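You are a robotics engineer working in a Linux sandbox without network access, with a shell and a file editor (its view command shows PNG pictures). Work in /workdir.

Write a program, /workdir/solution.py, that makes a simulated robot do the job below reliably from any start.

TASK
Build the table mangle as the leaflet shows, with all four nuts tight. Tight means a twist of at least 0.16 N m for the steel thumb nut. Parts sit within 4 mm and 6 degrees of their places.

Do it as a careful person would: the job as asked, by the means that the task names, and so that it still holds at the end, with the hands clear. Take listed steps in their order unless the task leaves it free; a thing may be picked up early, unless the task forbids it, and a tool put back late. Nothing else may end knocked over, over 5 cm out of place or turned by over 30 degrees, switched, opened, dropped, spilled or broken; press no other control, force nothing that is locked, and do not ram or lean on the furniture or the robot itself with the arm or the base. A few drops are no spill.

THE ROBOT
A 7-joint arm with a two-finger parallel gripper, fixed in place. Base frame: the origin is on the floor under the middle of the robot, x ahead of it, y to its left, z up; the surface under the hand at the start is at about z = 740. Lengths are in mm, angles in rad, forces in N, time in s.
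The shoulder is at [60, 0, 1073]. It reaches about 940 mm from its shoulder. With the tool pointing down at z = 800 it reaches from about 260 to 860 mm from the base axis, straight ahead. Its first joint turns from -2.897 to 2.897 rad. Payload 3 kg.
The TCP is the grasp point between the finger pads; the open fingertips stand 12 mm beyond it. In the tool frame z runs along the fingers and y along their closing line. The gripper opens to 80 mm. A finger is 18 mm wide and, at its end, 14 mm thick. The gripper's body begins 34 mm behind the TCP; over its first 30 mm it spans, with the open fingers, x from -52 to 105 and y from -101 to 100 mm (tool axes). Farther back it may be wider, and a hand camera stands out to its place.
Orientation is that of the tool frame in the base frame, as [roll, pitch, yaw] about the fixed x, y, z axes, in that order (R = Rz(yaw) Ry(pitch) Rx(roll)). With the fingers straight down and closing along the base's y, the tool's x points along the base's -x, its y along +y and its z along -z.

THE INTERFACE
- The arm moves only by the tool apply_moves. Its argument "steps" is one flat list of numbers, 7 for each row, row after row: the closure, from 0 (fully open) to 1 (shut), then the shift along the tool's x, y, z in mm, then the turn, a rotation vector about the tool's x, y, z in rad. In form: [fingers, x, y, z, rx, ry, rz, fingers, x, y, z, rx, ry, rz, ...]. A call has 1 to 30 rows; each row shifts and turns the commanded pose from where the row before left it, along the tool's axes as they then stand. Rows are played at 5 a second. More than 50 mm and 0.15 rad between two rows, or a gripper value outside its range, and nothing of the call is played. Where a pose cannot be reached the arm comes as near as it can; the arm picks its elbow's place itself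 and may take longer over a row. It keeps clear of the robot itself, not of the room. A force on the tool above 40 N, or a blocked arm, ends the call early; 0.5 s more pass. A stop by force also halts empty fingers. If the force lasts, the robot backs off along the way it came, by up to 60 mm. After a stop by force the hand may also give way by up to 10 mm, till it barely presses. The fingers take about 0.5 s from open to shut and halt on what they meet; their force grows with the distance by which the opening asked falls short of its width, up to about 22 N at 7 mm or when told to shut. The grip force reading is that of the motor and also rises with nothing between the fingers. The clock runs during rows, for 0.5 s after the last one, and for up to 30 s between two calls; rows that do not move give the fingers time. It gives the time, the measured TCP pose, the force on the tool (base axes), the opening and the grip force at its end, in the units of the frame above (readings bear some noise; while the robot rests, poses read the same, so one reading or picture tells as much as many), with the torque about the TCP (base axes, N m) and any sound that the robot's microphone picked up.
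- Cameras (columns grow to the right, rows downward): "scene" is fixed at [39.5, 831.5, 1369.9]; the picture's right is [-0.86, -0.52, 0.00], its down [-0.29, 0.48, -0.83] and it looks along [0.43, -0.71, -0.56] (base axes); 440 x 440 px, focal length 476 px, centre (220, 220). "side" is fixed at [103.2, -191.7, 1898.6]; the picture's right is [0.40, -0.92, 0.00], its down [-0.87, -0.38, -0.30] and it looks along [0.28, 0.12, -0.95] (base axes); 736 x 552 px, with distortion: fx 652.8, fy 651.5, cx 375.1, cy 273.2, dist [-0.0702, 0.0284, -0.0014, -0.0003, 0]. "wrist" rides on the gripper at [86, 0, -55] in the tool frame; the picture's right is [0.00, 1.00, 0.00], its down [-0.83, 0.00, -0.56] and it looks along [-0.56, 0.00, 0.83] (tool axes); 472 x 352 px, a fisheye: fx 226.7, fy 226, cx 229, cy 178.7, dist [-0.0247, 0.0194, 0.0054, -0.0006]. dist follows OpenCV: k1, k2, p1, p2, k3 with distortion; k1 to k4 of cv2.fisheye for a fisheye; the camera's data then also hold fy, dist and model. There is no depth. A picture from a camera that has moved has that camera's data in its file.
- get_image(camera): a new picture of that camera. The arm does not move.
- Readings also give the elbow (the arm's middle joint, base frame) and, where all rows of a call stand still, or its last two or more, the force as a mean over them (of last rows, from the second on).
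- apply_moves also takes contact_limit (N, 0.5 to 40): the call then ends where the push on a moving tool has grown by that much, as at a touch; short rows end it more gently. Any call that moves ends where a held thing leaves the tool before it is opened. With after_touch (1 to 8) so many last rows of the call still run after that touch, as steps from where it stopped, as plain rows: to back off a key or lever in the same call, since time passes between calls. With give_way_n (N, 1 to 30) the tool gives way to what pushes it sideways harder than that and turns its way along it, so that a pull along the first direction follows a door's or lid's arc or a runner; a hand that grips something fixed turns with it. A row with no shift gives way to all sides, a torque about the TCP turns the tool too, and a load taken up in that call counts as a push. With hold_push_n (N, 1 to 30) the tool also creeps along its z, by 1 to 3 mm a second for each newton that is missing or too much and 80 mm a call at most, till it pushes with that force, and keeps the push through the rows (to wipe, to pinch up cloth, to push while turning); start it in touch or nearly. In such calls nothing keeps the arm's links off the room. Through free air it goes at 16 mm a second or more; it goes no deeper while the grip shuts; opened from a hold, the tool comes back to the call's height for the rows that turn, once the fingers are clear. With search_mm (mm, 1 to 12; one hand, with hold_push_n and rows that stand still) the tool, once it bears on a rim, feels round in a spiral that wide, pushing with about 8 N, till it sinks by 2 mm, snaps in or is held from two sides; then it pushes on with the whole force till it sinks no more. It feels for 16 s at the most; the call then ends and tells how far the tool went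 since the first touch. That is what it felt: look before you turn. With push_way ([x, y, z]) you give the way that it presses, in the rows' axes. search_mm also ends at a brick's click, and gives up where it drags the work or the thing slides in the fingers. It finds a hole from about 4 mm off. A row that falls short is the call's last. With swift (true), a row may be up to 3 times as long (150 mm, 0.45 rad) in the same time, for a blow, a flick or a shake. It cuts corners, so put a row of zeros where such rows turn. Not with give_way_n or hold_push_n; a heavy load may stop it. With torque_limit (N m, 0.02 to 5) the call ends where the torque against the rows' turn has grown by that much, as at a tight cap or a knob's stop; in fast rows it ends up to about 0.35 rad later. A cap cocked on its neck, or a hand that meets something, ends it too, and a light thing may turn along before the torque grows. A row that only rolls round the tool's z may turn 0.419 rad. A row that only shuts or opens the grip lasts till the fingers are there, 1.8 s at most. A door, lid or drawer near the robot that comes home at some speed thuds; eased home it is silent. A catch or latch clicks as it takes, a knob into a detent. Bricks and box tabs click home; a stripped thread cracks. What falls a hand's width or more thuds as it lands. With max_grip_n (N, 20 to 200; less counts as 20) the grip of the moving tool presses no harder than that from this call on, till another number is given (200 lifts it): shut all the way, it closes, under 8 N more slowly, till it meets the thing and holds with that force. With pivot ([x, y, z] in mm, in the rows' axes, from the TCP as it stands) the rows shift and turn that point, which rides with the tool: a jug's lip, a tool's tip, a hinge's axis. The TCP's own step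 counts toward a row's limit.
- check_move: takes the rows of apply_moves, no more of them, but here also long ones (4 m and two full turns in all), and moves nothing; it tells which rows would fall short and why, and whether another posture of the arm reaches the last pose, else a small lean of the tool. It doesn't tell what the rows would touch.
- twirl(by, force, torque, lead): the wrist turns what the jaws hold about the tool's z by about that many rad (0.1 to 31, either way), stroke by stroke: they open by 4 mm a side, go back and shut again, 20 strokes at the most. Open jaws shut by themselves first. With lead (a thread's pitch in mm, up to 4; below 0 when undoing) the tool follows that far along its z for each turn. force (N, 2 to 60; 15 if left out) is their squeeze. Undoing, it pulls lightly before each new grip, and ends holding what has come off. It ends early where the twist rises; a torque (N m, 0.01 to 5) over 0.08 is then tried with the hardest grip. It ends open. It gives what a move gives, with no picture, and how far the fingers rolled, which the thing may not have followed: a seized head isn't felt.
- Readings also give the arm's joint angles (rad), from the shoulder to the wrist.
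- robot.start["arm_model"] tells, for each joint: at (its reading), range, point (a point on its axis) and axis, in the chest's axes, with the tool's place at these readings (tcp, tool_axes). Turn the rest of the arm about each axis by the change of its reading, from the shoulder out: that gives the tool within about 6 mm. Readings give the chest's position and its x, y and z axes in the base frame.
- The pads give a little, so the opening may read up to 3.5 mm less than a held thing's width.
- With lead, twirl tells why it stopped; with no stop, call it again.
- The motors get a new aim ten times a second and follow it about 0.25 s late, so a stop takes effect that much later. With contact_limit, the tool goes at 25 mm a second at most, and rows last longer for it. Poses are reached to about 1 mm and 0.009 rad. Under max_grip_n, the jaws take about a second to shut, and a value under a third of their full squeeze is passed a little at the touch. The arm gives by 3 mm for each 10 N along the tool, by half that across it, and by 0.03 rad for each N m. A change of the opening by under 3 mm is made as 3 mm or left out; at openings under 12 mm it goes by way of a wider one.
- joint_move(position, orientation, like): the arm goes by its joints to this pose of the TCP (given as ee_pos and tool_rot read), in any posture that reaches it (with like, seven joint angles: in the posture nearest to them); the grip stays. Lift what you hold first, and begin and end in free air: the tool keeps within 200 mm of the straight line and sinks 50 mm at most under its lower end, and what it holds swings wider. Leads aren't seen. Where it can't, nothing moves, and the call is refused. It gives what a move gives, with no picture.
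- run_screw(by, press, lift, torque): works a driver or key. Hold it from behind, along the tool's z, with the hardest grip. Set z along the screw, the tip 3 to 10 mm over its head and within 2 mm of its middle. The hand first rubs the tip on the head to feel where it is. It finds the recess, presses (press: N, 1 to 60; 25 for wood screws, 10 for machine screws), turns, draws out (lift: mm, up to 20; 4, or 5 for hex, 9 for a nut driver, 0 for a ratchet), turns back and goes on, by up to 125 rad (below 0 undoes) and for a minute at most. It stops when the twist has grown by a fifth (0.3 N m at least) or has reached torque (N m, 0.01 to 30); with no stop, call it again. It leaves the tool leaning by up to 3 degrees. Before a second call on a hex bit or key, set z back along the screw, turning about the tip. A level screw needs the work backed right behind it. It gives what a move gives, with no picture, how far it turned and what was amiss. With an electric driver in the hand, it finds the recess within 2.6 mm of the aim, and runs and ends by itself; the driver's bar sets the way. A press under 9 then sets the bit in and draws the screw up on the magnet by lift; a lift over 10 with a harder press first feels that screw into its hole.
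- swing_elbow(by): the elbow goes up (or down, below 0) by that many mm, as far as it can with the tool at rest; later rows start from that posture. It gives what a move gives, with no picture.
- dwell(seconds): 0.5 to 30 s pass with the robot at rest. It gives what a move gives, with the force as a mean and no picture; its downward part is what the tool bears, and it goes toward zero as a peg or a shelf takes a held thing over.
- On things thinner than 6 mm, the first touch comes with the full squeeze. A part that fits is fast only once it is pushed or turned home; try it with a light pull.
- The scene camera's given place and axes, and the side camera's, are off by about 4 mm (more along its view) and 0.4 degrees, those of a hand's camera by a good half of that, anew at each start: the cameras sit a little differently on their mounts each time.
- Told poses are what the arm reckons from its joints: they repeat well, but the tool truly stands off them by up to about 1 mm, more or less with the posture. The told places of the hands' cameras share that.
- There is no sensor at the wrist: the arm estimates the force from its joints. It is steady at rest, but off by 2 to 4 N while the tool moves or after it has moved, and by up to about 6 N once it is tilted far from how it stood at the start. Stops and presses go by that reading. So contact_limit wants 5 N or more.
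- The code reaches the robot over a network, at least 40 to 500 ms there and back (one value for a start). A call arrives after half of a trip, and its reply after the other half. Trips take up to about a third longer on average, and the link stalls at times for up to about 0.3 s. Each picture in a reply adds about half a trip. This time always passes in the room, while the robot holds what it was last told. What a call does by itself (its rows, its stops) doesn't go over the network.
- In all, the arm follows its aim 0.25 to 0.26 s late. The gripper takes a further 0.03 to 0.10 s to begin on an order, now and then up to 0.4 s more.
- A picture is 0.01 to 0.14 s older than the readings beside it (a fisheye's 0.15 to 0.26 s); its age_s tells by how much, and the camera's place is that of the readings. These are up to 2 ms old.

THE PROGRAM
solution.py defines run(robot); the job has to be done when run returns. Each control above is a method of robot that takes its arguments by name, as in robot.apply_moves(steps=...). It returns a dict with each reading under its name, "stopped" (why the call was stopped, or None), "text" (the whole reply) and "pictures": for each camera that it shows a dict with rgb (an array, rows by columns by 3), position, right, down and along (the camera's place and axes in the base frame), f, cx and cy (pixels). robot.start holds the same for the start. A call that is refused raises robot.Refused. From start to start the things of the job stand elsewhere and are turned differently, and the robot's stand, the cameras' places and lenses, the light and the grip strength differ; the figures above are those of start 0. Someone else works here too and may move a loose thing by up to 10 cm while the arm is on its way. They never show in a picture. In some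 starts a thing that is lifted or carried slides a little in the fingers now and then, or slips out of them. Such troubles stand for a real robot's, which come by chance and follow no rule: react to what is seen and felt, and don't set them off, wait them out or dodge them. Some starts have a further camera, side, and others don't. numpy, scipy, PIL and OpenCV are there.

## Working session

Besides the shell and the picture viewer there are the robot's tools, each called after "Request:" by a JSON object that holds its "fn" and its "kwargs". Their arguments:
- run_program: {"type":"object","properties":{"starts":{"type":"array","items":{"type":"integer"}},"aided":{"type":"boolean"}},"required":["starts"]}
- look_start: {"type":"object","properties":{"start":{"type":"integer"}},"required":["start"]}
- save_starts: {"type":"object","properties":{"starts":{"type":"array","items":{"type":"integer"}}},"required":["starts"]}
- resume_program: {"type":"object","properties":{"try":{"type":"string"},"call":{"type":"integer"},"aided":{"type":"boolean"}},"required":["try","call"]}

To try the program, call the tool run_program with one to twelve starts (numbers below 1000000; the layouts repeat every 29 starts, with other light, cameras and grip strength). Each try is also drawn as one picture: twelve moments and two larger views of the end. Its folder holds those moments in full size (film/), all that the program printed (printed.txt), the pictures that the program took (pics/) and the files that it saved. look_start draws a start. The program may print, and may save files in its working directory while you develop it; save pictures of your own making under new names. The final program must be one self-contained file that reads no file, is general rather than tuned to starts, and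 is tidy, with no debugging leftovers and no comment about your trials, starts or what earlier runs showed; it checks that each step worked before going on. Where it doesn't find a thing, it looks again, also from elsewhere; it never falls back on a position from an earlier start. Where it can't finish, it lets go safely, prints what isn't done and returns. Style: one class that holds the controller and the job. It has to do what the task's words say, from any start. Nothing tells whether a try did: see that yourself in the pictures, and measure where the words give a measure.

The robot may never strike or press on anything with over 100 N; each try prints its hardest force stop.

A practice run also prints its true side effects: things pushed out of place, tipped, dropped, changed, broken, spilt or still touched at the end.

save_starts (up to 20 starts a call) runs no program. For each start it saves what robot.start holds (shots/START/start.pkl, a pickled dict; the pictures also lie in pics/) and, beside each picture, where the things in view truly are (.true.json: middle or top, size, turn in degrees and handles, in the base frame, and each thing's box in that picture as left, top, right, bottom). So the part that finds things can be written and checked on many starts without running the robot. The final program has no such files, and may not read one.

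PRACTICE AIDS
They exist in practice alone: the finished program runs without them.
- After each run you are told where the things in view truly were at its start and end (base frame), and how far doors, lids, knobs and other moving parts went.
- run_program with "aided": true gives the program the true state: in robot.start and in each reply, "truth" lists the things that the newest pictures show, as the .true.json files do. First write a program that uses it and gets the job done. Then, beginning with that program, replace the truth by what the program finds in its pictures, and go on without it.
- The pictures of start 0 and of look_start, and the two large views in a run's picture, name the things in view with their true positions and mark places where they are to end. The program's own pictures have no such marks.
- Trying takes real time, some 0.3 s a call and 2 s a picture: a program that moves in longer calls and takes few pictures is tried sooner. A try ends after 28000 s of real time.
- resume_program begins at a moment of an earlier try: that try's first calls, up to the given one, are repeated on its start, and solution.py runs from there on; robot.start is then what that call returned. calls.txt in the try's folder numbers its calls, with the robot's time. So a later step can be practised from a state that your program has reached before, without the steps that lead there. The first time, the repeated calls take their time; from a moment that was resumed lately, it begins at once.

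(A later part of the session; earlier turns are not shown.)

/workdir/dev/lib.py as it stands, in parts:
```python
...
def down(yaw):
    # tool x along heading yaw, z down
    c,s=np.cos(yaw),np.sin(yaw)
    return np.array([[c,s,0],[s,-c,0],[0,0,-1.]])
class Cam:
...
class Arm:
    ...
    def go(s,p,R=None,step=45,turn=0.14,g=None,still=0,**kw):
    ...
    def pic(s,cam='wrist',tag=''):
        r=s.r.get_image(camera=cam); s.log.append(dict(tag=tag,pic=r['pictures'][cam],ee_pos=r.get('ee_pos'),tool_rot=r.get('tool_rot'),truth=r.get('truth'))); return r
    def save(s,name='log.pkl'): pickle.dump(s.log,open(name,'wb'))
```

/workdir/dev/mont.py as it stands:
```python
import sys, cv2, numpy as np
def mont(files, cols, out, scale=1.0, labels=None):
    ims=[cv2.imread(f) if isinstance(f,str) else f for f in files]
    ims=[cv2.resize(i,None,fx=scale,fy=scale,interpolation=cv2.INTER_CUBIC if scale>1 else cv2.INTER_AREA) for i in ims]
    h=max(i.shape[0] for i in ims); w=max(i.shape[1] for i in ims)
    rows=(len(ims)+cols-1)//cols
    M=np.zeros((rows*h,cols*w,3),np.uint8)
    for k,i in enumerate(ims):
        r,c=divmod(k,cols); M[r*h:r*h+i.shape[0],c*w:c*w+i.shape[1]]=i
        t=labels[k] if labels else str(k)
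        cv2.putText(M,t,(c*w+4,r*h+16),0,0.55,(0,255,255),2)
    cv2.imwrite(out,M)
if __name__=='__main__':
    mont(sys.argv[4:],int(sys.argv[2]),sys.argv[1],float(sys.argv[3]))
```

```bash
cd /workdir
python3 - <<'E'
import sys; sys.path.insert(0,'/workdir/dev')
from lib import *
for s in range(0,29,3):
    d=pickle.load(open(f'shots/{s}/start.pkl','rb'))
    c=Cam(d['pictures']['wrist']); R=Rot.from_euler('xyz',d['tool_rot']).as_matrix()
    Rn=np.array([[0,1,0],[-.83,0,-.56],[-.56,0,.83]]); Rn/=np.linalg.norm(Rn,axis=1)[:,None]
    print(s,R.T@(c.pos-d['ee_pos']),Rot.from_matrix((c.R@R).T@Rn).as_rotvec()*1000, np.array(d['arm_model']['tcp'])+d['chest position']-d['ee_pos'], d['pictures']['wrist']['position'])
E
cat > solution.py <<'E'
import sys; sys.path.insert(0,'/workdir/dev')
from lib import *
def show(tag,r): print(tag,r['stopped'],r['ee_pos'],r['tool_rot'],'F',r['wrist_force'],r.get('mean force'),'T',r['wrist_torque'],'w',r['gripper_width'],r['grasp_force'],'t',r['clock'],[k for k in r if 'sound' in k or 'hear' in k])
def run(robot):
    a=Arm(robot)
    R=down(np.radians(-17+90+180))
    show('over',a.go([492,327,800],R,g=0.4,still=2)); a.pic(tag='over')
    show('down',a.go([492,327,756],still=1,step=20)); a.pic(tag='down')
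    r=a.go(a.p,g=1,still=1); show('grip',r); print(r['text']); a.pic(tag='grip')
    show('up',a.go([492,327,950],still=2)); a.pic(tag='up')
    show('above',a.go([494,110,950],down(np.pi),still=2))
    show('above',a.go([494,110,925],down(np.pi),still=2)); a.pic(tag='above')
    r=a.go([494,110,905],step=4,contact_limit=8); show('in',r); print(r['text']); a.pic(tag='in')
    if not r['stopped']:
        r=a.go([494,110,800],step=5,contact_limit=8); show('in2',r); print(r['text']); a.pic(tag='in2'); a.pic('scene'); a.pic('side')
        show('back',a.go(a.p+[0,0,4]))
        r=a.go(a.p,g=0.5,still=3); show('open',r); print(r['text']); a.pic(tag='open')
        show('up',a.go([494,110,950],still=2)); a.pic(tag='end')
    a.save()
E
```

```text
0 [ 85.4    0.97 -55.2 ] [ 1.49 -3.   -1.95] [ 0.2 -0.2 -0.1] [ 314.3  275.8 1160.9]
3 [ 84.29  -0.34 -55.27] [ 0.96 -4.75  1.28] [0.2 0.2 0.2] [ 367.1   18.6 1139.4]
6 [ 84.99   0.47 -55.27] [-0.79 -3.33  1.17] [-0.1 -0.2  0.3] [ 356.   143.4 1195.7]
9 [ 85.8    0.86 -55.4 ] [-1.29 -2.7  -1.59] [-0.1 -0.1  0. ] [  -3.   380.5 1154.2]
12 [ 86.7  -0.1 -55.2] [-0.22 -4.18 -0.75] [ 0.  -0.2 -0.2] [ 335.4  -63.3 1155.8]
15 [ 86.6   -0.71 -54.9 ] [-0.2  -4.61  1.84] [0. 0. 0.] [ 339.   168.6 1159.5]
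18 [ 85.21  -0.81 -54.73] [ 0.34 -3.52  0.37] [-0.1 -0.1 -0.4] [ 279.3  110.1 1176.5]
21 [ 84.4   -0.77 -55.2 ] [-2.58 -4.33 -0.9 ] [ 0.2 -0.3  0. ] [ 381.5  134.7 1115.8]
24 [ 86.1   -1.36 -55.2 ] [ 2.7  -5.58 -1.52] [0.1 0.1 0.1] [ 306.8  119.2 1141.2]
27 [ 85.2    0.56 -55.  ] [-0.5  -4.95 -2.77] [-0.1  0.  -0.2] [ 392.9   83.2 1161.3]
```

Request:
{"fn": "run_program", "kwargs": {"starts": [0], "aided": true}}

```text
start 0: the program ran to its end; ended at 31 s after 22 calls; force stops 1, the hardest at 40 N; side effects: none; picture: runs/005_start0/film.png
truly, at the start (base frame, mm): black bearing middle [589.0, 192.0, 752.0], turned -75.0 degrees; black bearing middle [492.0, 327.0, 752.0], turned -17.0 degrees; cream bearing middle [396.0, 352.0, 760.0], turned 100.0 degrees; cream bearing middle [290.0, 344.0, 760.0], turned 75.0 degrees; pressure pad middle [494.0, 507.0, 747.0], turned -97.0 degrees; pressure pad middle [579.0, 405.0, 747.0], turned -86.0 degrees; brass bridge middle [371.0, 447.0, 745.0], turned 117.0 degrees; brass bridge middle [360.0, 263.0, 745.0], turned -12.0 degrees; red buffer middle [421.0, 209.0, 749.0], turned 2.0 degrees; red buffer middle [423.0, 265.0, 749.0], turned -19.0 degrees; red buffer middle [376.0, 12.0, 749.0], turned 0.0 degrees; red buffer middle [297.0, 240.0, 749.0], turned -108.0 degrees; crank roller middle [506.0, -276.0, 784.0], turned -90.0 degrees; plain roller middle [484.0, -386.0, 784.0], turned -90.0 degrees; drip pan middle [299.0, 116.0, 749.0], turned -86.0 degrees; feed board middle [365.0, -122.0, 747.0], turned -84.0 degrees
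truly, at the end (base frame, mm): black bearing middle [589.0, 192.0, 752.0], turned -75.0 degrees; black bearing middle [493.0, 110.0, 792.0], turned -90.0 degrees; cream bearing middle [396.0, 352.0, 760.0], turned 100.0 degrees; cream bearing middle [290.0, 344.0, 760.0], turned 75.0 degrees; pressure pad middle [494.0, 507.0, 747.0], turned -97.0 degrees; pressure pad middle [579.0, 405.0, 747.0], turned -86.0 degrees; brass bridge middle [371.0, 447.0, 745.0], turned 117.0 degrees; brass bridge middle [360.0, 263.0, 745.0], turned -12.0 degrees; red buffer middle [421.0, 209.0, 749.0], turned 2.0 degrees; red buffer middle [423.0, 265.0, 749.0], turned -19.0 degrees; red buffer middle [376.0, 12.0, 749.0], turned 0.0 degrees; red buffer middle [297.0, 240.0, 749.0], turned -108.0 degrees; crank roller middle [506.0, -276.0, 784.0], turned -90.0 degrees; plain roller middle [484.0, -386.0, 784.0], turned -90.0 degrees; drip pan middle [299.0, 116.0, 749.0], turned -86.0 degrees; feed board middle [365.0, -122.0, 747.0], turned -84.0 degrees
27] T [-0.12, 0.07, 0.06] w 23.7 21.7 t 14.3 []
above None [493.3, 109.5, 924.2] [-3.142, 0.0, 3.14] F [-1.0, 0.0, -1.9] [-0.7, -0.11, -2.31] T [0.12, -0.01, 0.06] w 23.7 21.3 t 15.8 []
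in None [493.8, 110.0, 904.4] [-3.142, 0.0, 3.14] F [-1.6, -1.0, -1.8] None T [0.3, -0.07, 0.27] w 23.7 22.2 t 18.2 []
clock: 18.2
ee_pos: [493.8, 110.0, 904.4]
tool_rot: [-3.142, 0.0, 3.14]
wrist_force: [-1.6, -1.0, -1.8]
wrist_torque: [0.3, -0.07, 0.27]
gripper_width: 23.7
grasp_force: 22.2
joint angles: [0.354, -0.002, -0.106, 2.571, 0.0, 0.572, 0.25]
elbow: [138.9, 20.0, 1389.0]
joints allow a turn about the tool's z of: [1.745, -3.84]
chest position: [0.1, -0.0, 1072.9]
chest axes: [[1.0, 0.0, 0.0], [0.0, 1.0, 0.0], [0.0, 0.0, 1.0]]
in2 stopped in row 20: the force on the tool passed its limit at 40 N (the readings are from after the stop); the commanded pose is now the measured one [493.9, 109.6, 815.2] [-3.142, -0.002, 3.14] F [0.5, 1.1, -0.1] None T [-0.08, 0.07, -0.01] w 23.7 22.1 t 23.4 []
clock: 23.4
ee_pos: [493.9, 109.6, 815.2]
tool_rot: [-3.142, -0.002, 3.14]
wrist_force: [0.5, 1.1, -0.1]
wrist_torque: [-0.08, 0.07, -0.01]
gripper_width: 23.7
grasp_force: 22.1
joint angles: [0.344, 0.25, -0.086, 2.564, 0.068, 0.332, 0.201]
elbow: [210.9, 47.0, 1359.0]
joints allow a turn about the tool's z of: [2.618, -4.712]
chest position: [0.1, -0.0, 1072.9]
chest axes: [[1.0, 0.0, 0.0], [0.0, 1.0, 0.0], [0.0, 0.0, 1.0]]
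stops so far: 1, the hardest at 40 N
stopped in row 20: the force on the tool passed its limit at 40 N (the readings are from after the stop); the commanded pose is now the measured one
back None [493.9, 109.5, 819.5] [-3.142, 0.002, 3.14] F [-0.4, 0.9, -2.4] None T [-0.04, 0.16, 0.18] w 23.7 22.1 t 26.2 []
open None [494.0, 109.5, 819.3] [-3.142, 0.0, 3.14] F [-0.5, 0.9, -1.9] [-0.46, 0.85, -1.92] T [-0.04, 0.15, 0.17] w 39.7 0.0 t 28.1 []
clock: 28.1
ee_pos: [494.0, 109.5, 819.3]
tool_rot: [-3.142, 0.0, 3.14]
wrist_force: [-0.5, 0.9, -1.9]
mean force: [-0.46, 0.85, -1.92]
wrist_torque: [-0.04, 0.15, 0.17]
gripper_width: 39.7
grasp_force: 0.0
joint angles: [0.347, 0.237, -0.087, 2.566, 0.063, 0.339, 0.204]
elbow: [207.0, 46.1, 1360.9]
joints allow a turn about the tool's z of: [2.618, -4.712]
chest position: [0.1, -0.0, 1072.9]
chest axes: [[1.0, 0.0, 0.0], [0.0, 1.0, 0.0], [0.0, 0.0, 1.0]]
stops so far: 1, the hardest at 40 N
up None [493.9, 109.9, 949.8] [-3.142, 0.0, 3.14] F [0.1, -0.2, -2.2] [-0.7, -0.29, -1.8] T [0.0, 0.15, 0.08] w 39.7 0.0 t 30.5 []
```

```bash
cd /workdir; head -c 1500 runs/005_start0/printed.txt; python3 - <<'E'
import sys; sys.path.insert(0,'/workdir/dev')
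from lib import *
from mont import mont
L=pickle.load(open('runs/005_start0/log.pkl','rb'))
ims=[l['pic']['rgb'][...,::-1].copy() for l in L]; T=[f"{i} {l['tag']}" for i,l in enumerate(L)]
print(T)
sel=[0,2,4,5,6,10]
mont([ims[i] for i in sel]+[ims[7][100:300,150:350].repeat(2,0).repeat(2,1)[:352],ims[8][100:452,130:602]],4,'view/a.png',1,[T[i] for i in sel]+['',''])
F=[]
for s in range(12):
    im=cv2.imread(f'shots/{s}/pics/000_wrist.png'); F.append(np.hstack([im[228:292,100:160],im[228:292,298:358]]))
F=[cv2.resize(f,None,fx=3.5,fy=3.5,interpolation=cv2.INTER_CUBIC) for f in F]
for f in F: f[::28,:,1]=255; f[:,::28,1]=255
mont(F,4,'view/b.png')
E
```

```text
over None [491.7, 326.9, 799.4] [3.141, -0.002, -1.862] F [-0.7, 2.1, -0.5] [-0.4, 1.87, -0.99] T [-0.21, 0.02, 0.3] w 48.0 0.1 t 3.1 []
down None [492.1, 326.5, 755.0] [3.141, -0.002, -1.864] F [-0.8, 0.2, -1.3] None T [0.17, 0.04, 0.13] w 48.0 0.0 t 5.4 []
grip None [492.1, 326.5, 755.0] [3.141, -0.002, -1.864] F [-0.8, 0.2, -1.4] [-0.79, 0.17, -1.4] T [0.17, 0.04, 0.13] w 23.7 21.9 t 7.5 []
clock: 7.5
ee_pos: [492.1, 326.5, 755.0]
tool_rot: [3.141, -0.002, -1.864]
wrist_force: [-0.8, 0.2, -1.4]
mean force: [-0.79, 0.17, -1.4]
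wrist_torque: [0.17, 0.04, 0.13]
gripper_width: 23.7
grasp_force: 21.9
joint angles: [0.613, 0.578, 0.03, 2.204, -0.049, 0.361, -0.595]
elbow: [255.7, 140.9, 1293.0]
joints allow a turn about the tool's z of: [3.316, -3.665]
chest position: [0.1, -0.0, 1072.9]
chest axes: [[1.0, 0.0, 0.0], [0.0, 1.0, 0.0], [0.0, 0.0, 1.0]]
up None [491.9, 326.5, 949.7] [3.141, -0.002, -1.864] F [-2.0, 0.3, -2.4] [-2.49, -0.06, -1.94] T [0.11, -0.15, -0.06] w 23.7 22.4 t 10.4 []
above None [494.3, 110.3, 949.9] [-3.142, 0.0, 3.138] F [-1.0, 0.8, -1.5] [-1.27, 0.5, -1.27] T [-0.12, 0.07, 0.06] w 23.7 21.7 t 14.3 []
above None [493.3, 109.5, 924.2] [-3.142, 0.0, 3.14] F [-1.0, 0.0, -1.9] [-0.7, -0.11, -2.31] T [0.12, -0.01, 0.06] w 23.7 21.3 t 15.8 []
in None [493.8, 110.0, 904.4] [-3.142, 0.0, 3.14] F [-1.6, -1.0, -1.8] None T [0.3, -0.07, 0.27] w 23.7 22.2 t 18.2 []
clock: 18.2
ee_pos: [493.8, 110.0, 904.4]
tool_rot: [-3.142, 0.0, 3.14]
wrist_force: [-1.6, -1.0, -1.8]
['0 over', '1 down', '2 grip', '3 up', '4 above', '5 in', '6 in2', '7 ', '8 ', '9 open', '10 end']
```

View /workdir/view/a.png

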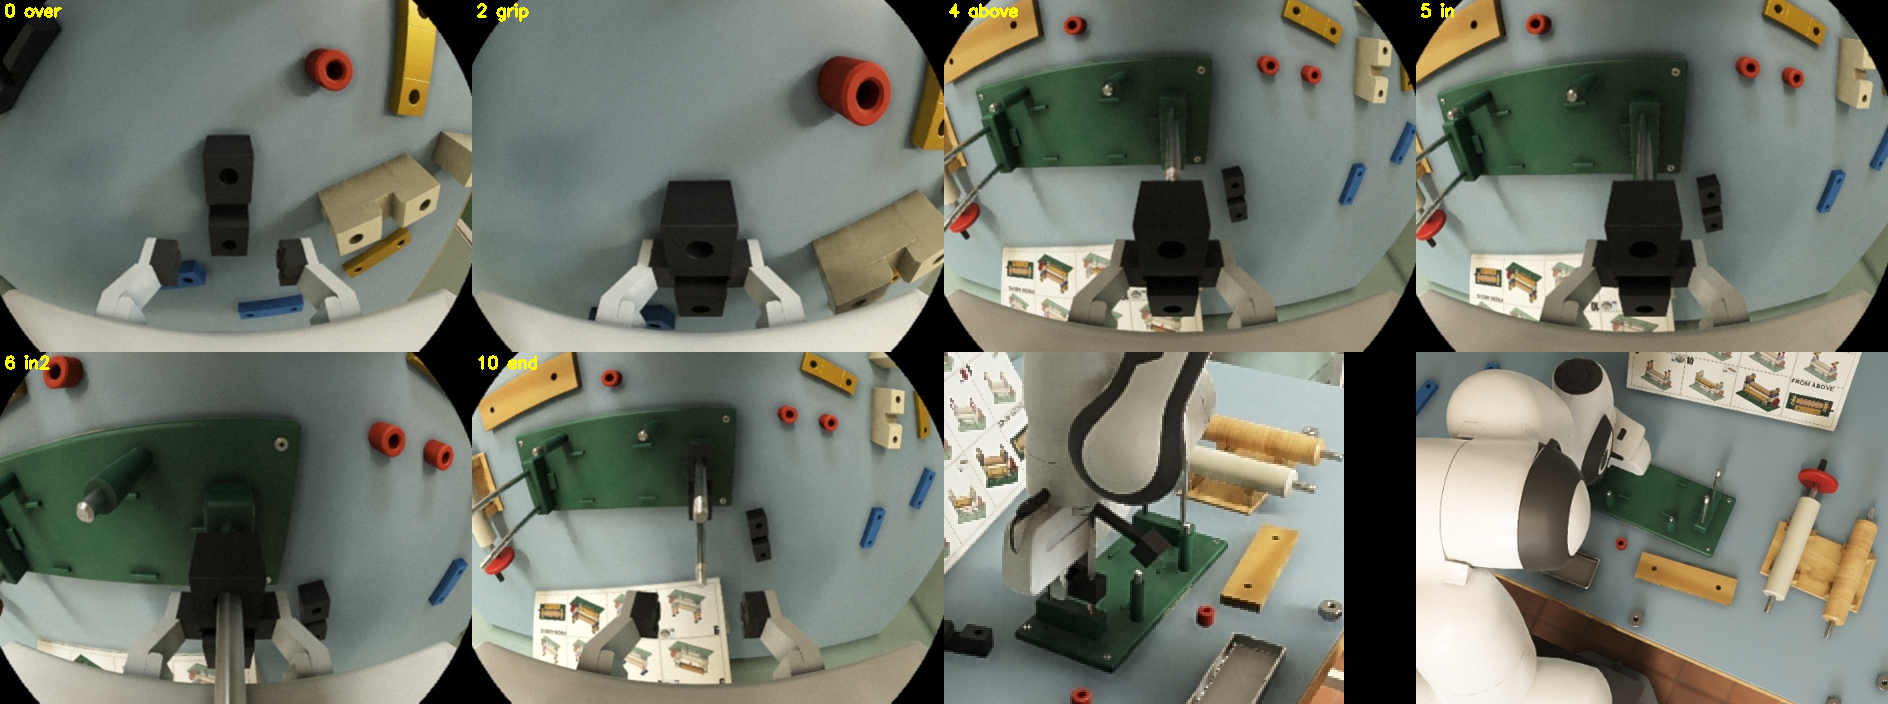

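View /workdir/view/b.png

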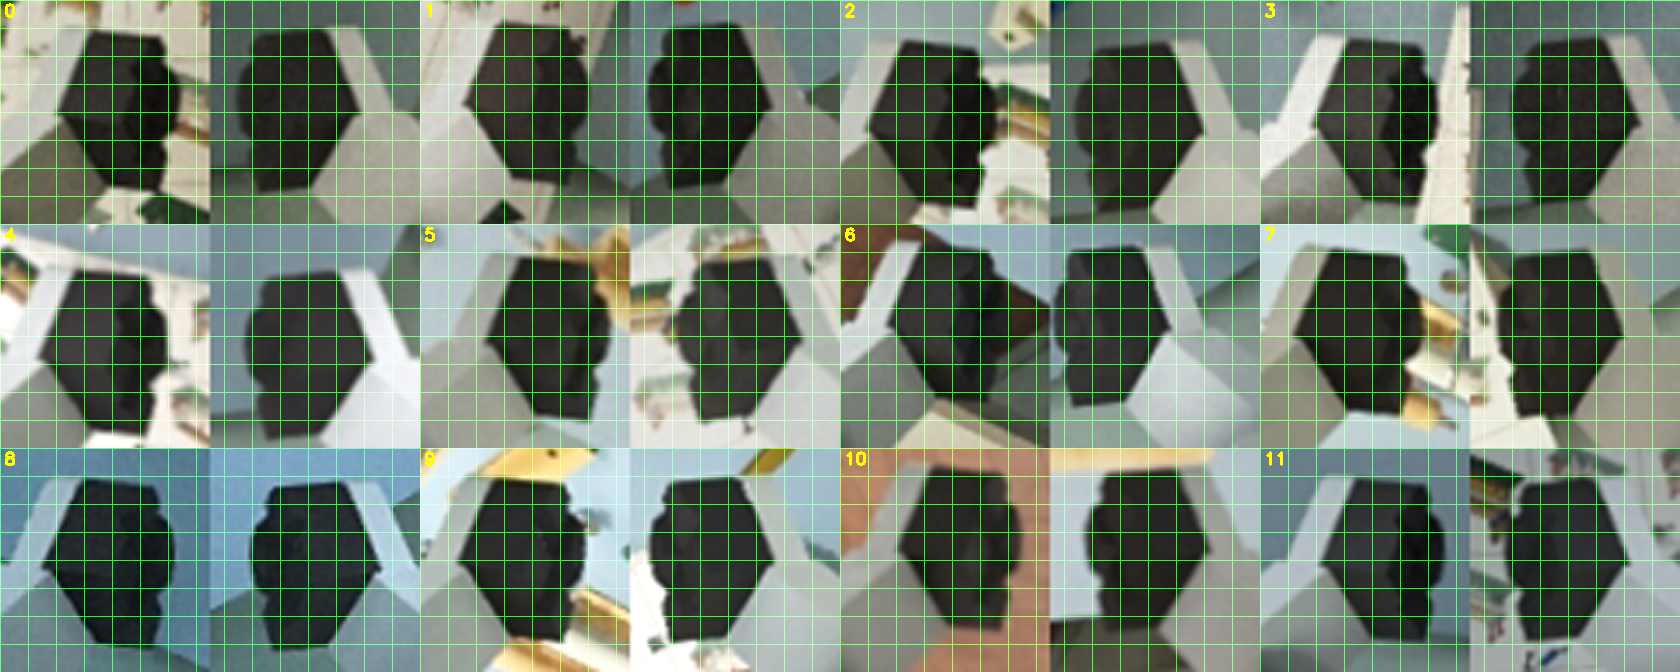

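```bash
cd /workdir
cat > solution.py <<'E'
import sys; sys.path.insert(0,'/workdir/dev')
from lib import *
def show(tag,r): print(tag,r['stopped'],r['ee_pos'],r['tool_rot'],'F',r.get('mean force') or r['wrist_force'],'T',r['wrist_torque'],'w',r['gripper_width'],r['grasp_force'],'t',r['clock'],[l for l in r['text'].split('\n') if 'sound' in l or 'hear' in l])
def run(robot):
    a=Arm(robot)
    def turn(p,h):
        h0=getattr(a,'h',180)
        if abs(h-h0)>150: a.go((a.p+np.array(p))/2,down(np.radians((h+h0)/2)))
        a.h=h; return a.go(p,down(np.radians(h)))
    def pick(tag,x,y,z,h,w):
        a.g=1-min(80,w+20)/80
        turn([x,y,960],h); a.go([x,y,z+60],still=2); a.pic(tag=tag+' over')
        show(tag+' down',a.go([x,y,z],step=20,still=2))
        show(tag+' grip',a.go(a.p,g=1,still=3)); a.pic(tag=tag+' grip')
        show(tag+' up',a.go([x,y,960],still=3)); a.pic(tag=tag+' up')
    def place(tag,x,y,z0,z1,h,w):
        turn([x,y,960],h); show(tag+' above',a.go([x,y,z0],still=2)); a.pic(tag=tag+' above')
        show(tag+' in',a.go([x,y,z1+5],step=4,contact_limit=6))
        show(tag+' in',a.go([x,y,z1],step=1,contact_limit=6,still=2)); a.pic(tag=tag+' in')
        show(tag+' open',a.go(a.p,g=1-(w+10)/80,still=2))
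        a.go([x,y,940],still=2); a.pic(tag=tag+' done'); a.go([x,y,960])
    pick('pan',299,116,754,94,60); place('pan',494,0,800,766,90,60)
    pick('black1',492,327,758,253,24); place('black1',494,110,928,820,180,24)
    pick('black2',589,192,758,195,24); place('black2',494,-110,928,820,180,24)
    pick('crank',499,-276,782,180,40); place('crank',494,-15,850,795,90,40)
    pick('cream1',396,352,766,190,24); place('cream1',494,110,936,830,180,24)
    pick('cream2',290,344,766,165,24); place('cream2',494,-110,936,830,180,24)
    pick('plain',494,-386,782,180,40); place('plain',494,-10,890,835,90,40)
    pick('pad1',494,507,754,173,24); place('pad1',494,110,924,858,180,24)
    pick('pad2',579,405,754,184,24); place('pad2',494,-110,924,858,180,24)
    for i,(x,y,X,Y) in enumerate([(421,209,468,110),(423,265,520,110),(376,12,468,-110),(297,240,520,-110)]):
        pick(f'buf{i}',x,y,756,[180,180,180,180][i],20); place(f'buf{i}',X,Y,926,874,180,20)
    pick('bridge1',371,447,754,207,24); place('bridge1',494,110,924,890,180,24)
    pick('bridge2',360,263,754,258,24); place('bridge2',494,-110,924,890,180,24)
    pick('nut',330.3,-510.3,754,180,28)
    turn([468,-110,960],180); show('nut above',a.go([468,-110,924],still=2)); a.pic(tag='nut above')
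    a.save()
E
```

```text
(no output)
```

Request:
{"fn": "run_program", "kwargs": {"starts": [0], "aided": true}}

```text
start 0: the program ran to its end; ended at 466 s after 282 calls; force stops 0; side effects: none; picture: runs/006_start0/film.png
truly, at the start (base frame, mm): black bearing middle [589.0, 192.0, 752.0], turned -75.0 degrees; black bearing middle [492.0, 327.0, 752.0], turned -17.0 degrees; cream bearing middle [396.0, 352.0, 760.0], turned 100.0 degrees; cream bearing middle [290.0, 344.0, 760.0], turned 75.0 degrees; pressure pad middle [494.0, 507.0, 747.0], turned -97.0 degrees; pressure pad middle [579.0, 405.0, 747.0], turned -86.0 degrees; brass bridge middle [371.0, 447.0, 745.0], turned 117.0 degrees; brass bridge middle [360.0, 263.0, 745.0], turned -12.0 degrees; red buffer middle [421.0, 209.0, 749.0], turned 2.0 degrees; red buffer middle [423.0, 265.0, 749.0], turned -19.0 degrees; red buffer middle [376.0, 12.0, 749.0], turned 0.0 degrees; red buffer middle [297.0, 240.0, 749.0], turned -108.0 degrees; crank roller middle [506.0, -276.0, 784.0], turned -90.0 degrees; plain roller middle [484.0, -386.0, 784.0], turned -90.0 degrees; drip pan middle [299.0, 116.0, 749.0], turned -86.0 degrees; feed board middle [365.0, -122.0, 747.0], turned -84.0 degrees
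truly, at the end (base frame, mm): black bearing middle [589.0, 192.0, 752.0], turned -75.0 degrees; black bearing middle [492.0, 327.0, 752.0], turned -17.0 degrees; cream bearing middle [396.0, 352.0, 760.0], turned 100.0 degrees; cream bearing middle [290.0, 344.0, 760.0], turned 75.0 degrees; pressure pad middle [494.0, 507.0, 747.0], turned -97.0 degrees; pressure pad middle [579.0, 405.0, 747.0], turned -86.0 degrees; brass bridge middle [371.0, 447.0, 745.0], turned 117.0 degrees; brass bridge middle [360.0, 263.0, 745.0], turned -12.0 degrees; red buffer middle [421.0, 209.0, 749.0], turned 2.0 degrees; red buffer middle [423.0, 265.0, 749.0], turned -19.0 degrees; red buffer middle [376.0, 12.0, 749.0], turned 0.0 degrees; red buffer middle [297.0, 240.0, 749.0], turned -108.0 degrees; crank roller middle [506.0, -276.0, 784.0], turned -90.0 degrees; plain roller middle [484.0, -386.0, 784.0], turned -90.0 degrees; drip pan middle [299.0, 116.0, 749.0], turned -86.0 degrees; feed board middle [365.0, -122.0, 747.0], turned -84.0 degrees
80.9] [3.142, -0.002, -3.1] F [-1.39, 0.55, -0.02] T [0.03, 0.08, 0.17] w 0.0 17.3 t 383.4 []
buf3 open None [532.9, -95.5, 1081.0] [3.142, 0.0, -3.1] F [-1.34, 0.55, -0.05] T [0.02, 0.09, 0.17] w 30.1 0.0 t 385.6 []
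bridge1 down None [359.9, 454.6, 961.2] [-3.141, -0.002, -2.627] F [-1.64, 0.37, -1.18] T [0.04, -0.09, 0.18] w 44.2 0.1 t 396.9 []
bridge1 grip None [359.9, 454.6, 961.3] [-3.141, -0.002, -2.627] F [-1.82, 0.15, -0.9] T [0.05, -0.09, 0.17] w 0.0 17.3 t 398.8 []
bridge1 up None [359.4, 454.3, 1167.1] [-3.141, -0.002, -2.627] F [-1.34, -0.48, -1.35] T [-0.03, 0.09, -0.01] w 0.0 17.2 t 401.8 []
bridge1 above None [497.5, 123.2, 1131.3] [3.14, 0.0, -3.096] F [-0.35, 0.52, -2.17] T [0.02, 0.07, 0.12] w 0.0 17.8 t 407.8 []
bridge1 in None [497.4, 123.3, 1102.2] [3.14, 0.0, -3.096] F [-0.3, 0.4, -1.1] T [0.02, 0.1, 0.25] w 0.0 17.1 t 410.8 []
bridge1 in None [497.3, 123.2, 1097.6] [3.14, 0.0, -3.096] F [0.26, -0.88, -1.49] T [0.13, 0.08, 0.04] w 0.0 17.7 t 413.1 []
bridge1 open None [497.3, 123.2, 1097.6] [3.14, 0.0, -3.096] F [0.24, -0.93, -1.46] T [0.13, 0.07, 0.04] w 33.9 0.0 t 415.3 []
bridge2 down None [356.7, 270.6, 961.1] [-3.138, 0.0, -1.74] F [-0.92, 0.91, -1.95] T [0.04, -0.12, 0.06] w 44.2 0.1 t 426.1 []
bridge2 grip None [356.7, 270.6, 961.2] [-3.138, 0.0, -1.74] F [-1.31, 1.13, -1.65] T [0.05, -0.12, 0.06] w 0.0 16.7 t 428.0 []
bridge2 up None [357.1, 270.5, 1167.4] [-3.142, -0.002, -1.738] F [-0.15, 0.33, -1.34] T [-0.11, 0.19, 0.13] w 0.0 17.8 t 431.0 []
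bridge2 above None [506.7, -96.7, 1131.6] [-3.14, 0.0, -3.096] F [-0.37, 0.72, -2.14] T [0.09, 0.02, 0.08] w 0.0 17.7 t 437.4 []
bridge2 in None [507.1, -96.6, 1103.0] [-3.14, 0.0, -3.096] F [-1.5, 1.9, 0.9] T [0.01, 0.02, 0.09] w 0.0 16.8 t 440.4 []
bridge2 in None [506.6, -96.5, 1097.9] [-3.14, 0.0, -3.096] F [-0.83, 1.52, 0.5] T [-0.14, 0.02, 0.25] w 0.0 17.9 t 442.7 []
bridge2 open None [506.6, -96.5, 1097.9] [-3.14, 0.0, -3.096] F [-0.86, 1.55, 0.5] T [-0.15, 0.01, 0.25] w 33.9 0.1 t 444.9 []
nut down None [359.8, -503.2, 961.6] [-3.14, 0.0, -3.096] F [0.2, 1.04, -1.1] T [-0.08, 0.18, 0.05] w 48.0 0.1 t 455.6 []
nut grip None [359.8, -503.2, 961.6] [-3.14, 0.0, -3.096] F [-0.02, 1.41, -0.93] T [-0.08, 0.16, 0.05] w 0.0 17.2 t 457.6 []
nut up None [359.7, -503.5, 1167.7] [-3.14, 0.0, -3.096] F [-0.73, -0.27, -2.26] T [0.04, -0.04, 0.21] w 0.0 17.1 t 460.7 []
nut above None [480.5, -97.5, 1131.7] [-3.14, 0.0, -3.096] F [0.15, 0.75, -2.33] T [0.07, 0.11, 0.25] w 0.0 17.2 t 465.7 []
```

```bash
cd /workdir; head -12 runs/006_start0/printed.txt | cut -c1-420; head -8 runs/006_start0/calls.txt
```

```text
pan down None [301.6, 120.4, 961.5] [3.14, 0.0, 1.684] F [-1.0, 0.9, -0.6] T [0.01, 0.05, 0.11] w 80.0 0.1 t 5.6 []
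pan grip None [301.6, 120.4, 961.5] [3.14, 0.0, 1.684] F [-0.96, 0.96, -0.65] T [0.0, 0.05, 0.12] w 0.0 16.9 t 7.9 []
pan up None [301.6, 119.9, 1167.6] [3.14, 0.0, 1.684] F [-1.17, 2.06, -1.64] T [-0.28, 0.0, 0.01] w 0.0 17.3 t 10.9 []
pan above None [501.4, 12.2, 1007.7] [-3.14, -0.002, 1.613] F [-0.28, -0.41, -2.3] T [0.12, 0.19, 0.06] w 0.0 17.6 t 15.7 []
pan in None [501.5, 12.4, 978.7] [-3.14, -0.002, 1.613] F [-0.6, -0.4, 0.0] T [-0.04, 0.14, 0.24] w 0.0 17.1 t 18.7 []
pan in None [501.5, 12.3, 974.2] [-3.14, -0.002, 1.613] F [0.21, -0.46, 0.64] T [0.03, -0.04, 0.19] w 0.0 17.8 t 20.9 []
pan open None [501.5, 12.3, 974.2] [-3.14, -0.002, 1.613] F [0.24, -0.46, 0.68] T [0.03, -0.04, 0.18] w 69.8 0.1 t 23.8 []
black1 down None [485.3, 339.3, 965.6] [-3.14, -0.002, -1.824] F [-0.77, -0.24, -0.92] T [0.01, -0.02, 0.1] w 43.8 0.0 t 38.1 []
black1 grip None [485.2, 339.3, 965.7] [-3.14, -0.002, -1.824] F [-0.81, -0.27, -0.63] T [0.01, -0.02, 0.1] w 0.0 15.7 t 40.0 []
black1 up None [485.0, 339.4, 1167.5] [-3.14, -0.002, -1.824] F [-1.8, -0.15, -0.57] T [0.03, -0.07, -0.03] w 0.0 16.0 t 43.0 []
black1 above None [496.2, 122.6, 1135.3] [3.138, 0.001, -3.1] F [0.93, 2.51, -2.14] T [-0.17, 0.14, 0.04] w 0.0 15.8 t 47.9 []
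black1 in None [496.8, 122.6, 1031.1] [3.138, 0.001, -3.1] F [0.7, 0.4, -0.8] T [-0.02, 0.28, 0.08] w 0.0 15.8 t 54.5 []
1 3.0 s apply_moves
2 4.0 s apply_moves
3 4.4 s get_image
4 5.6 s apply_moves
5 7.9 s apply_moves
6 8.3 s get_image
7 10.9 s apply_moves
8 11.3 s get_image
```

```bash
cd /workdir; cp solution.py dev/exp_full.py; cat > solution.py <<'E'
import sys; sys.path.insert(0,'/workdir/dev')
from lib import *
def run(robot):
    a=Arm(robot)
    rows=a.rows([299,116,960],down(np.radians(94)))
    c=robot.check_move(steps=[float(x) for r in rows for x in r]); print(c)
    r=a.go([299,116,960],down(np.radians(94))); print({k:v for k,v in r.items() if k!='pictures'})
    rows=a.rows([299,116,814],down(np.radians(94)))
    c=robot.check_move(steps=[float(x) for r in rows for x in r]); print(c)
    r=a.go([299,116,814],still=2); print({k:v for k,v in r.items() if k not in('pictures','text')}); print(r['text'])
E
```

```text
(no output)
```

Request:
{"fn": "run_program", "kwargs": {"starts": [0]}}

```text
start 0: the program ran to its end; ended at 5 s after 4 calls; force stops 0; side effects: none; picture: runs/007_start0/film.png
truly, at the start (base frame, mm): black bearing middle [589.0, 192.0, 752.0], turned -75.0 degrees; black bearing middle [492.0, 327.0, 752.0], turned -17.0 degrees; cream bearing middle [396.0, 352.0, 760.0], turned 100.0 degrees; cream bearing middle [290.0, 344.0, 760.0], turned 75.0 degrees; pressure pad middle [494.0, 507.0, 747.0], turned -97.0 degrees; pressure pad middle [579.0, 405.0, 747.0], turned -86.0 degrees; brass bridge middle [371.0, 447.0, 745.0], turned 117.0 degrees; brass bridge middle [360.0, 263.0, 745.0], turned -12.0 degrees; red buffer middle [421.0, 209.0, 749.0], turned 2.0 degrees; red buffer middle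 [423.0, 265.0, 749.0], turned -19.0 degrees; red buffer middle [376.0, 12.0, 749.0], turned 0.0 degrees; red buffer middle [297.0, 240.0, 749.0], turned -108.0 degrees; crank roller middle [506.0, -276.0, 784.0], turned -90.0 degrees; plain roller middle [484.0, -386.0, 784.0], turned -90.0 degrees; drip pan middle [299.0, 116.0, 749.0], turned -86.0 degrees; feed board middle [365.0, -122.0, 747.0], turned -84.0 degrees
truly, at the end (base frame, mm): black bearing middle [589.0, 192.0, 752.0], turned -75.0 degrees; black bearing middle [492.0, 327.0, 752.0], turned -17.0 degrees; cream bearing middle [396.0, 352.0, 760.0], turned 100.0 degrees; cream bearing middle [290.0, 344.0, 760.0], turned 75.0 degrees; pressure pad middle [494.0, 507.0, 747.0], turned -97.0 degrees; pressure pad middle [579.0, 405.0, 747.0], turned -86.0 degrees; brass bridge middle [371.0, 447.0, 745.0], turned 117.0 degrees; brass bridge middle [360.0, 263.0, 745.0], turned -12.0 degrees; red buffer middle [421.0, 209.0, 749.0], turned 2.0 degrees; red buffer middle [423.0, 265.0, 749.0], turned -19.0 degrees; red buffer middle [376.0, 12.0, 749.0], turned 0.0 degrees; red buffer middle [297.0, 240.0, 749.0], turned -108.0 degrees; crank roller middle [506.0, -276.0, 784.0], turned -90.0 degrees; plain roller middle [484.0, -386.0, 784.0], turned -90.0 degrees; drip pan middle [299.0, 116.0, 749.0], turned -86.0 degrees; feed board middle [365.0, -122.0, 747.0], turned -84.0 degrees
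1, 0.96, 1.557]\nelbow: [-135.9, 35.9, 1331.9]\nout of reach, approached as far as the arm can: row 11 (row 11: the arm would meet the robot's body; short by 7.0 mm and 0.035 rad)\njoints allow a turn about the tool's z of: [0.175, -5.236]\nchest position: [0.2, -0.1, 1072.9]\nchest axes: [[1.0, 0.0, 0.0], [0.0, 1.0, 0.0], [0.0, 0.0, 1.0]]", 'clock': 3.3, 'ee_pos': [301.8, 120.0, 964.0], 'tool_rot': [3.141, -0.004, 1.684], 'wrist_force': [-0.6, 1.0, 0.2], 'wrist_torque': [-0.12, 0.02, 0.15], 'gripper_width': 80.0, 'grasp_force': 0.1, 'joint angles': [0.033, -0.867, 0.538, 3.033, 0.501, 0.96, 1.557], 'elbow': [-135.9, 35.9, 1331.9], 'out of reach, approached as far as the arm can': "row 11 (row 11: the arm would meet the robot's body; short by 7.0 mm and 0.035 rad)", "joints allow a turn about the tool's z of": [0.175, -5.236], 'chest position': [0.2, -0.1, 1072.9], 'chest axes': [[1.0, 0.0, 0.0], [0.0, 1.0, 0.0], [0.0, 0.0, 1.0]]}
{'stopped': None, 'text': "would fall short: row 1, 2, 3, 4 (row 1: the arm would meet the robot's body; short by 33.0 mm and 0.0 rad; another posture of the arm reaches the last pose)", 'would fall short': "row 1, 2, 3, 4 (row 1: the arm would meet the robot's body; short by 33.0 mm and 0.0 rad; another posture of the arm reaches the last pose)", 'pictures': {}}
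{'stopped': None, 'clock': 4.8, 'ee_pos': [302.0, 120.0, 961.7], 'tool_rot': [3.141, -0.004, 1.686], 'wrist_force': [-0.7, 0.2, -0.9], 'wrist_torque': [-0.04, 0.11, 0.03], 'gripper_width': 80.0, 'grasp_force': 0.0, 'joint angles': [-0.002, -0.873, 0.583, 3.032, 0.543, 0.967, 1.525], 'elbow': [-138.1, 45.8, 1329.0], 'out of reach, approached as far as the arm can': "row 1 (row 1: the arm would meet the robot's body; short by 33.0 mm and 0.0 rad)", "joints allow a turn about the tool's z of": [0.0, -5.061], 'chest position': [0.1, -0.1, 1072.9], 'chest axes': [[1.0, 0.0, 0.0], [0.0, 1.0, 0.0001], [0.0, -0.0001, 1.0]]}
clock: 4.8
ee_pos: [302.0, 120.0, 961.7]
tool_rot: [3.141, -0.004, 1.686]
wrist_force: [-0.7, 0.2, -0.9]
wrist_torque: [-0.04, 0.11, 0.03]
gripper_width: 80.0
grasp_force: 0.0
joint angles: [-0.002, -0.873, 0.583, 3.032, 0.543, 0.967, 1.525]
elbow: [-138.1, 45.8, 1329.0]
out of reach, approached as far as the arm can: row 1 (row 1: the arm would meet the robot's body; short by 33.0 mm and 0.0 rad)
joints allow a turn about the tool's z of: [0.0, -5.061]
chest position: [0.1, -0.1, 1072.9]
chest axes: [[1.0, 0.0, 0.0], [0.0, 1.0, 0.0001], [0.0, -0.0001, 1.0]]
```

```bash
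cd /workdir
cat > dev/truth.py <<'E'
import json,glob,pickle,numpy as np
def things(s):
    th={}
    for f in glob.glob(f'/workdir/shots/{s%29}/pics/*.true.json'):
        for t in json.load(open(f))['things']: th[(t['name'],tuple(t['centre']))]=t
    return list(th.values())
def frame(s):
    "base origin (rod centre) and yaw, from the plain roller"
    t=[t for t in things(s) if t['name']=='plain roller'][0]; a=np.radians(t['yaw']+90)
    R=np.array([[np.cos(a),-np.sin(a)],[np.sin(a),np.cos(a)]])
    return np.array(t['centre'][:2])-R@np.array([-10,-386.]),a,R
E
python3 - <<'E'
import sys; sys.path.insert(0,'/workdir/dev')
from lib import *; from truth import *
from mont import mont
ims=[]
for s in range(29):
    o,a,R=frame(s); out=[]
    for t in things(s):
        v=np.array(t['centre'][:2])-[60,0]; r=np.linalg.norm(v)
        la=t['yaw']+(90 if t['size'][1]==76 or 'roller' in t['name'] else 0)
        rel=(la-np.degrees(np.arctan2(v[1],v[0]))+90)%180-90
        if r<300 or r>770: out.append(f"{t['name'].split()[0]} r{r:.0f}"+('' if 'red' in t['name'] else f" rel{rel:.0f}"))
    print(s,o.round(),np.degrees(a),'r_base',np.linalg.norm(o-[60,0]).round(),'; '.join(out))
    im=np.full((330,620,3),255,np.uint8)
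    def px(q): return (int(310-q[1]*.45),int(190-q[0]*.45))
    cv2.rectangle(im,px((-72,-150)),px((52,150)),(0,120,0),1)
    sh=R.T@(np.array([60,0])-o)
    for rr in (290,795): cv2.circle(im,px(sh),int(rr*.45),(200,200,200),1)
    col={'black':(0,0,0),'cream':(120,190,200),'pressure':(255,80,0),'brass':(0,170,230),'red':(0,0,255),'drip':(130,130,130),'feed':(30,100,170),'crank':(0,0,160),'plain':(30,100,170)}
    for t in things(s):
        c=R.T@(np.array(t['centre'][:2])-o); y=np.radians(t['yaw'])-a; sz=t['size'][:2] if t['tilt']==0 else [t['size'][0],t['size'][2]]
        pts=[px(c+np.array([[np.cos(y),-np.sin(y)],[np.sin(y),np.cos(y)]])@(np.array(k)*sz/2)) for k in [(1,1),(1,-1),(-1,-1),(-1,1)]]
        cv2.polylines(im,[np.array(pts)],True,col[t['name'].split()[0]],2)
    ims.append(im)
mont(ims,5,'view/a.png',0.62)
E
```

```text
0 [494.   0.] 0.0 r_base 434.0 drip r266 rel68
1 [ 349. -349.] -45.0 r_base 453.0 drip r286 rel66
2 [594.  50.] 0.0 r_base 536.0 pressure r832 rel-60
3 [594. -50.] 0.0 r_base 536.0 brass r778 rel-48
4 [544. 100.] 0.0 r_base 494.0 pressure r792 rel24
5 [349. 420.] 45.0 r_base 510.0 pressure r823 rel32
6 [385. 385.] 45.0 r_base 504.0 brass r814 rel72
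7 [491. 420.] 45.0 r_base 602.0 
8 [ 385. -314.] -45.0 r_base 452.0 feed r271 rel-88
9 [526. 314.] 45.0 r_base 562.0 pressure r798 rel20; brass r812 rel-82
10 [350. 494.] 90.0 r_base 573.0 red r269; red r283; plain r831 rel54
11 [494. -50.] 0.0 r_base 437.0 drip r249 rel82
12 [544. 100.] 0.0 r_base 494.0 black r808 rel-25
13 [544. 150.] 0.0 r_base 507.0 brass r869 rel64
14 [526. 314.] 45.0 r_base 562.0 pressure r821 rel-55
15 [455. 314.] 45.0 r_base 505.0 pressure r834 rel49
16 [385. 385.] 45.0 r_base 504.0 cream r841 rel67; pressure r774 rel24; red r834
17 [544.  50.] 0.0 r_base 487.0 red r270
18 [526. 385.] 45.0 r_base 605.0 black r790 rel-5; cream r835 rel-87
19 [385. 526.] 45.0 r_base 618.0 black r831 rel88; pressure r817 rel-84; red r820
20 [526. 455.] 45.0 r_base 651.0 cream r814 rel33; cream r778 rel-84; pressure r817 rel-37; red r780
21 [544.  50.] 0.0 r_base 487.0 pressure r773 rel-78; brass r827 rel81
22 [349. 420.] 45.0 r_base 510.0 brass r852 rel83
23 [694. -50.] 0.0 r_base 636.0 black r775 rel-88; pressure r808 rel54
24 [494. -50.] 0.0 r_base 437.0 drip r260 rel89
25 [455. 385.] 45.0 r_base 552.0 black r813 rel85; pressure r845 rel28
26 [526. 243.] 45.0 r_base 526.0 
27 [544.   0.] 0.0 r_base 484.0 
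28 [ 420. -420.] -45.0 r_base 553.0 pressure r784 rel-38; pressure r807 rel-5
```

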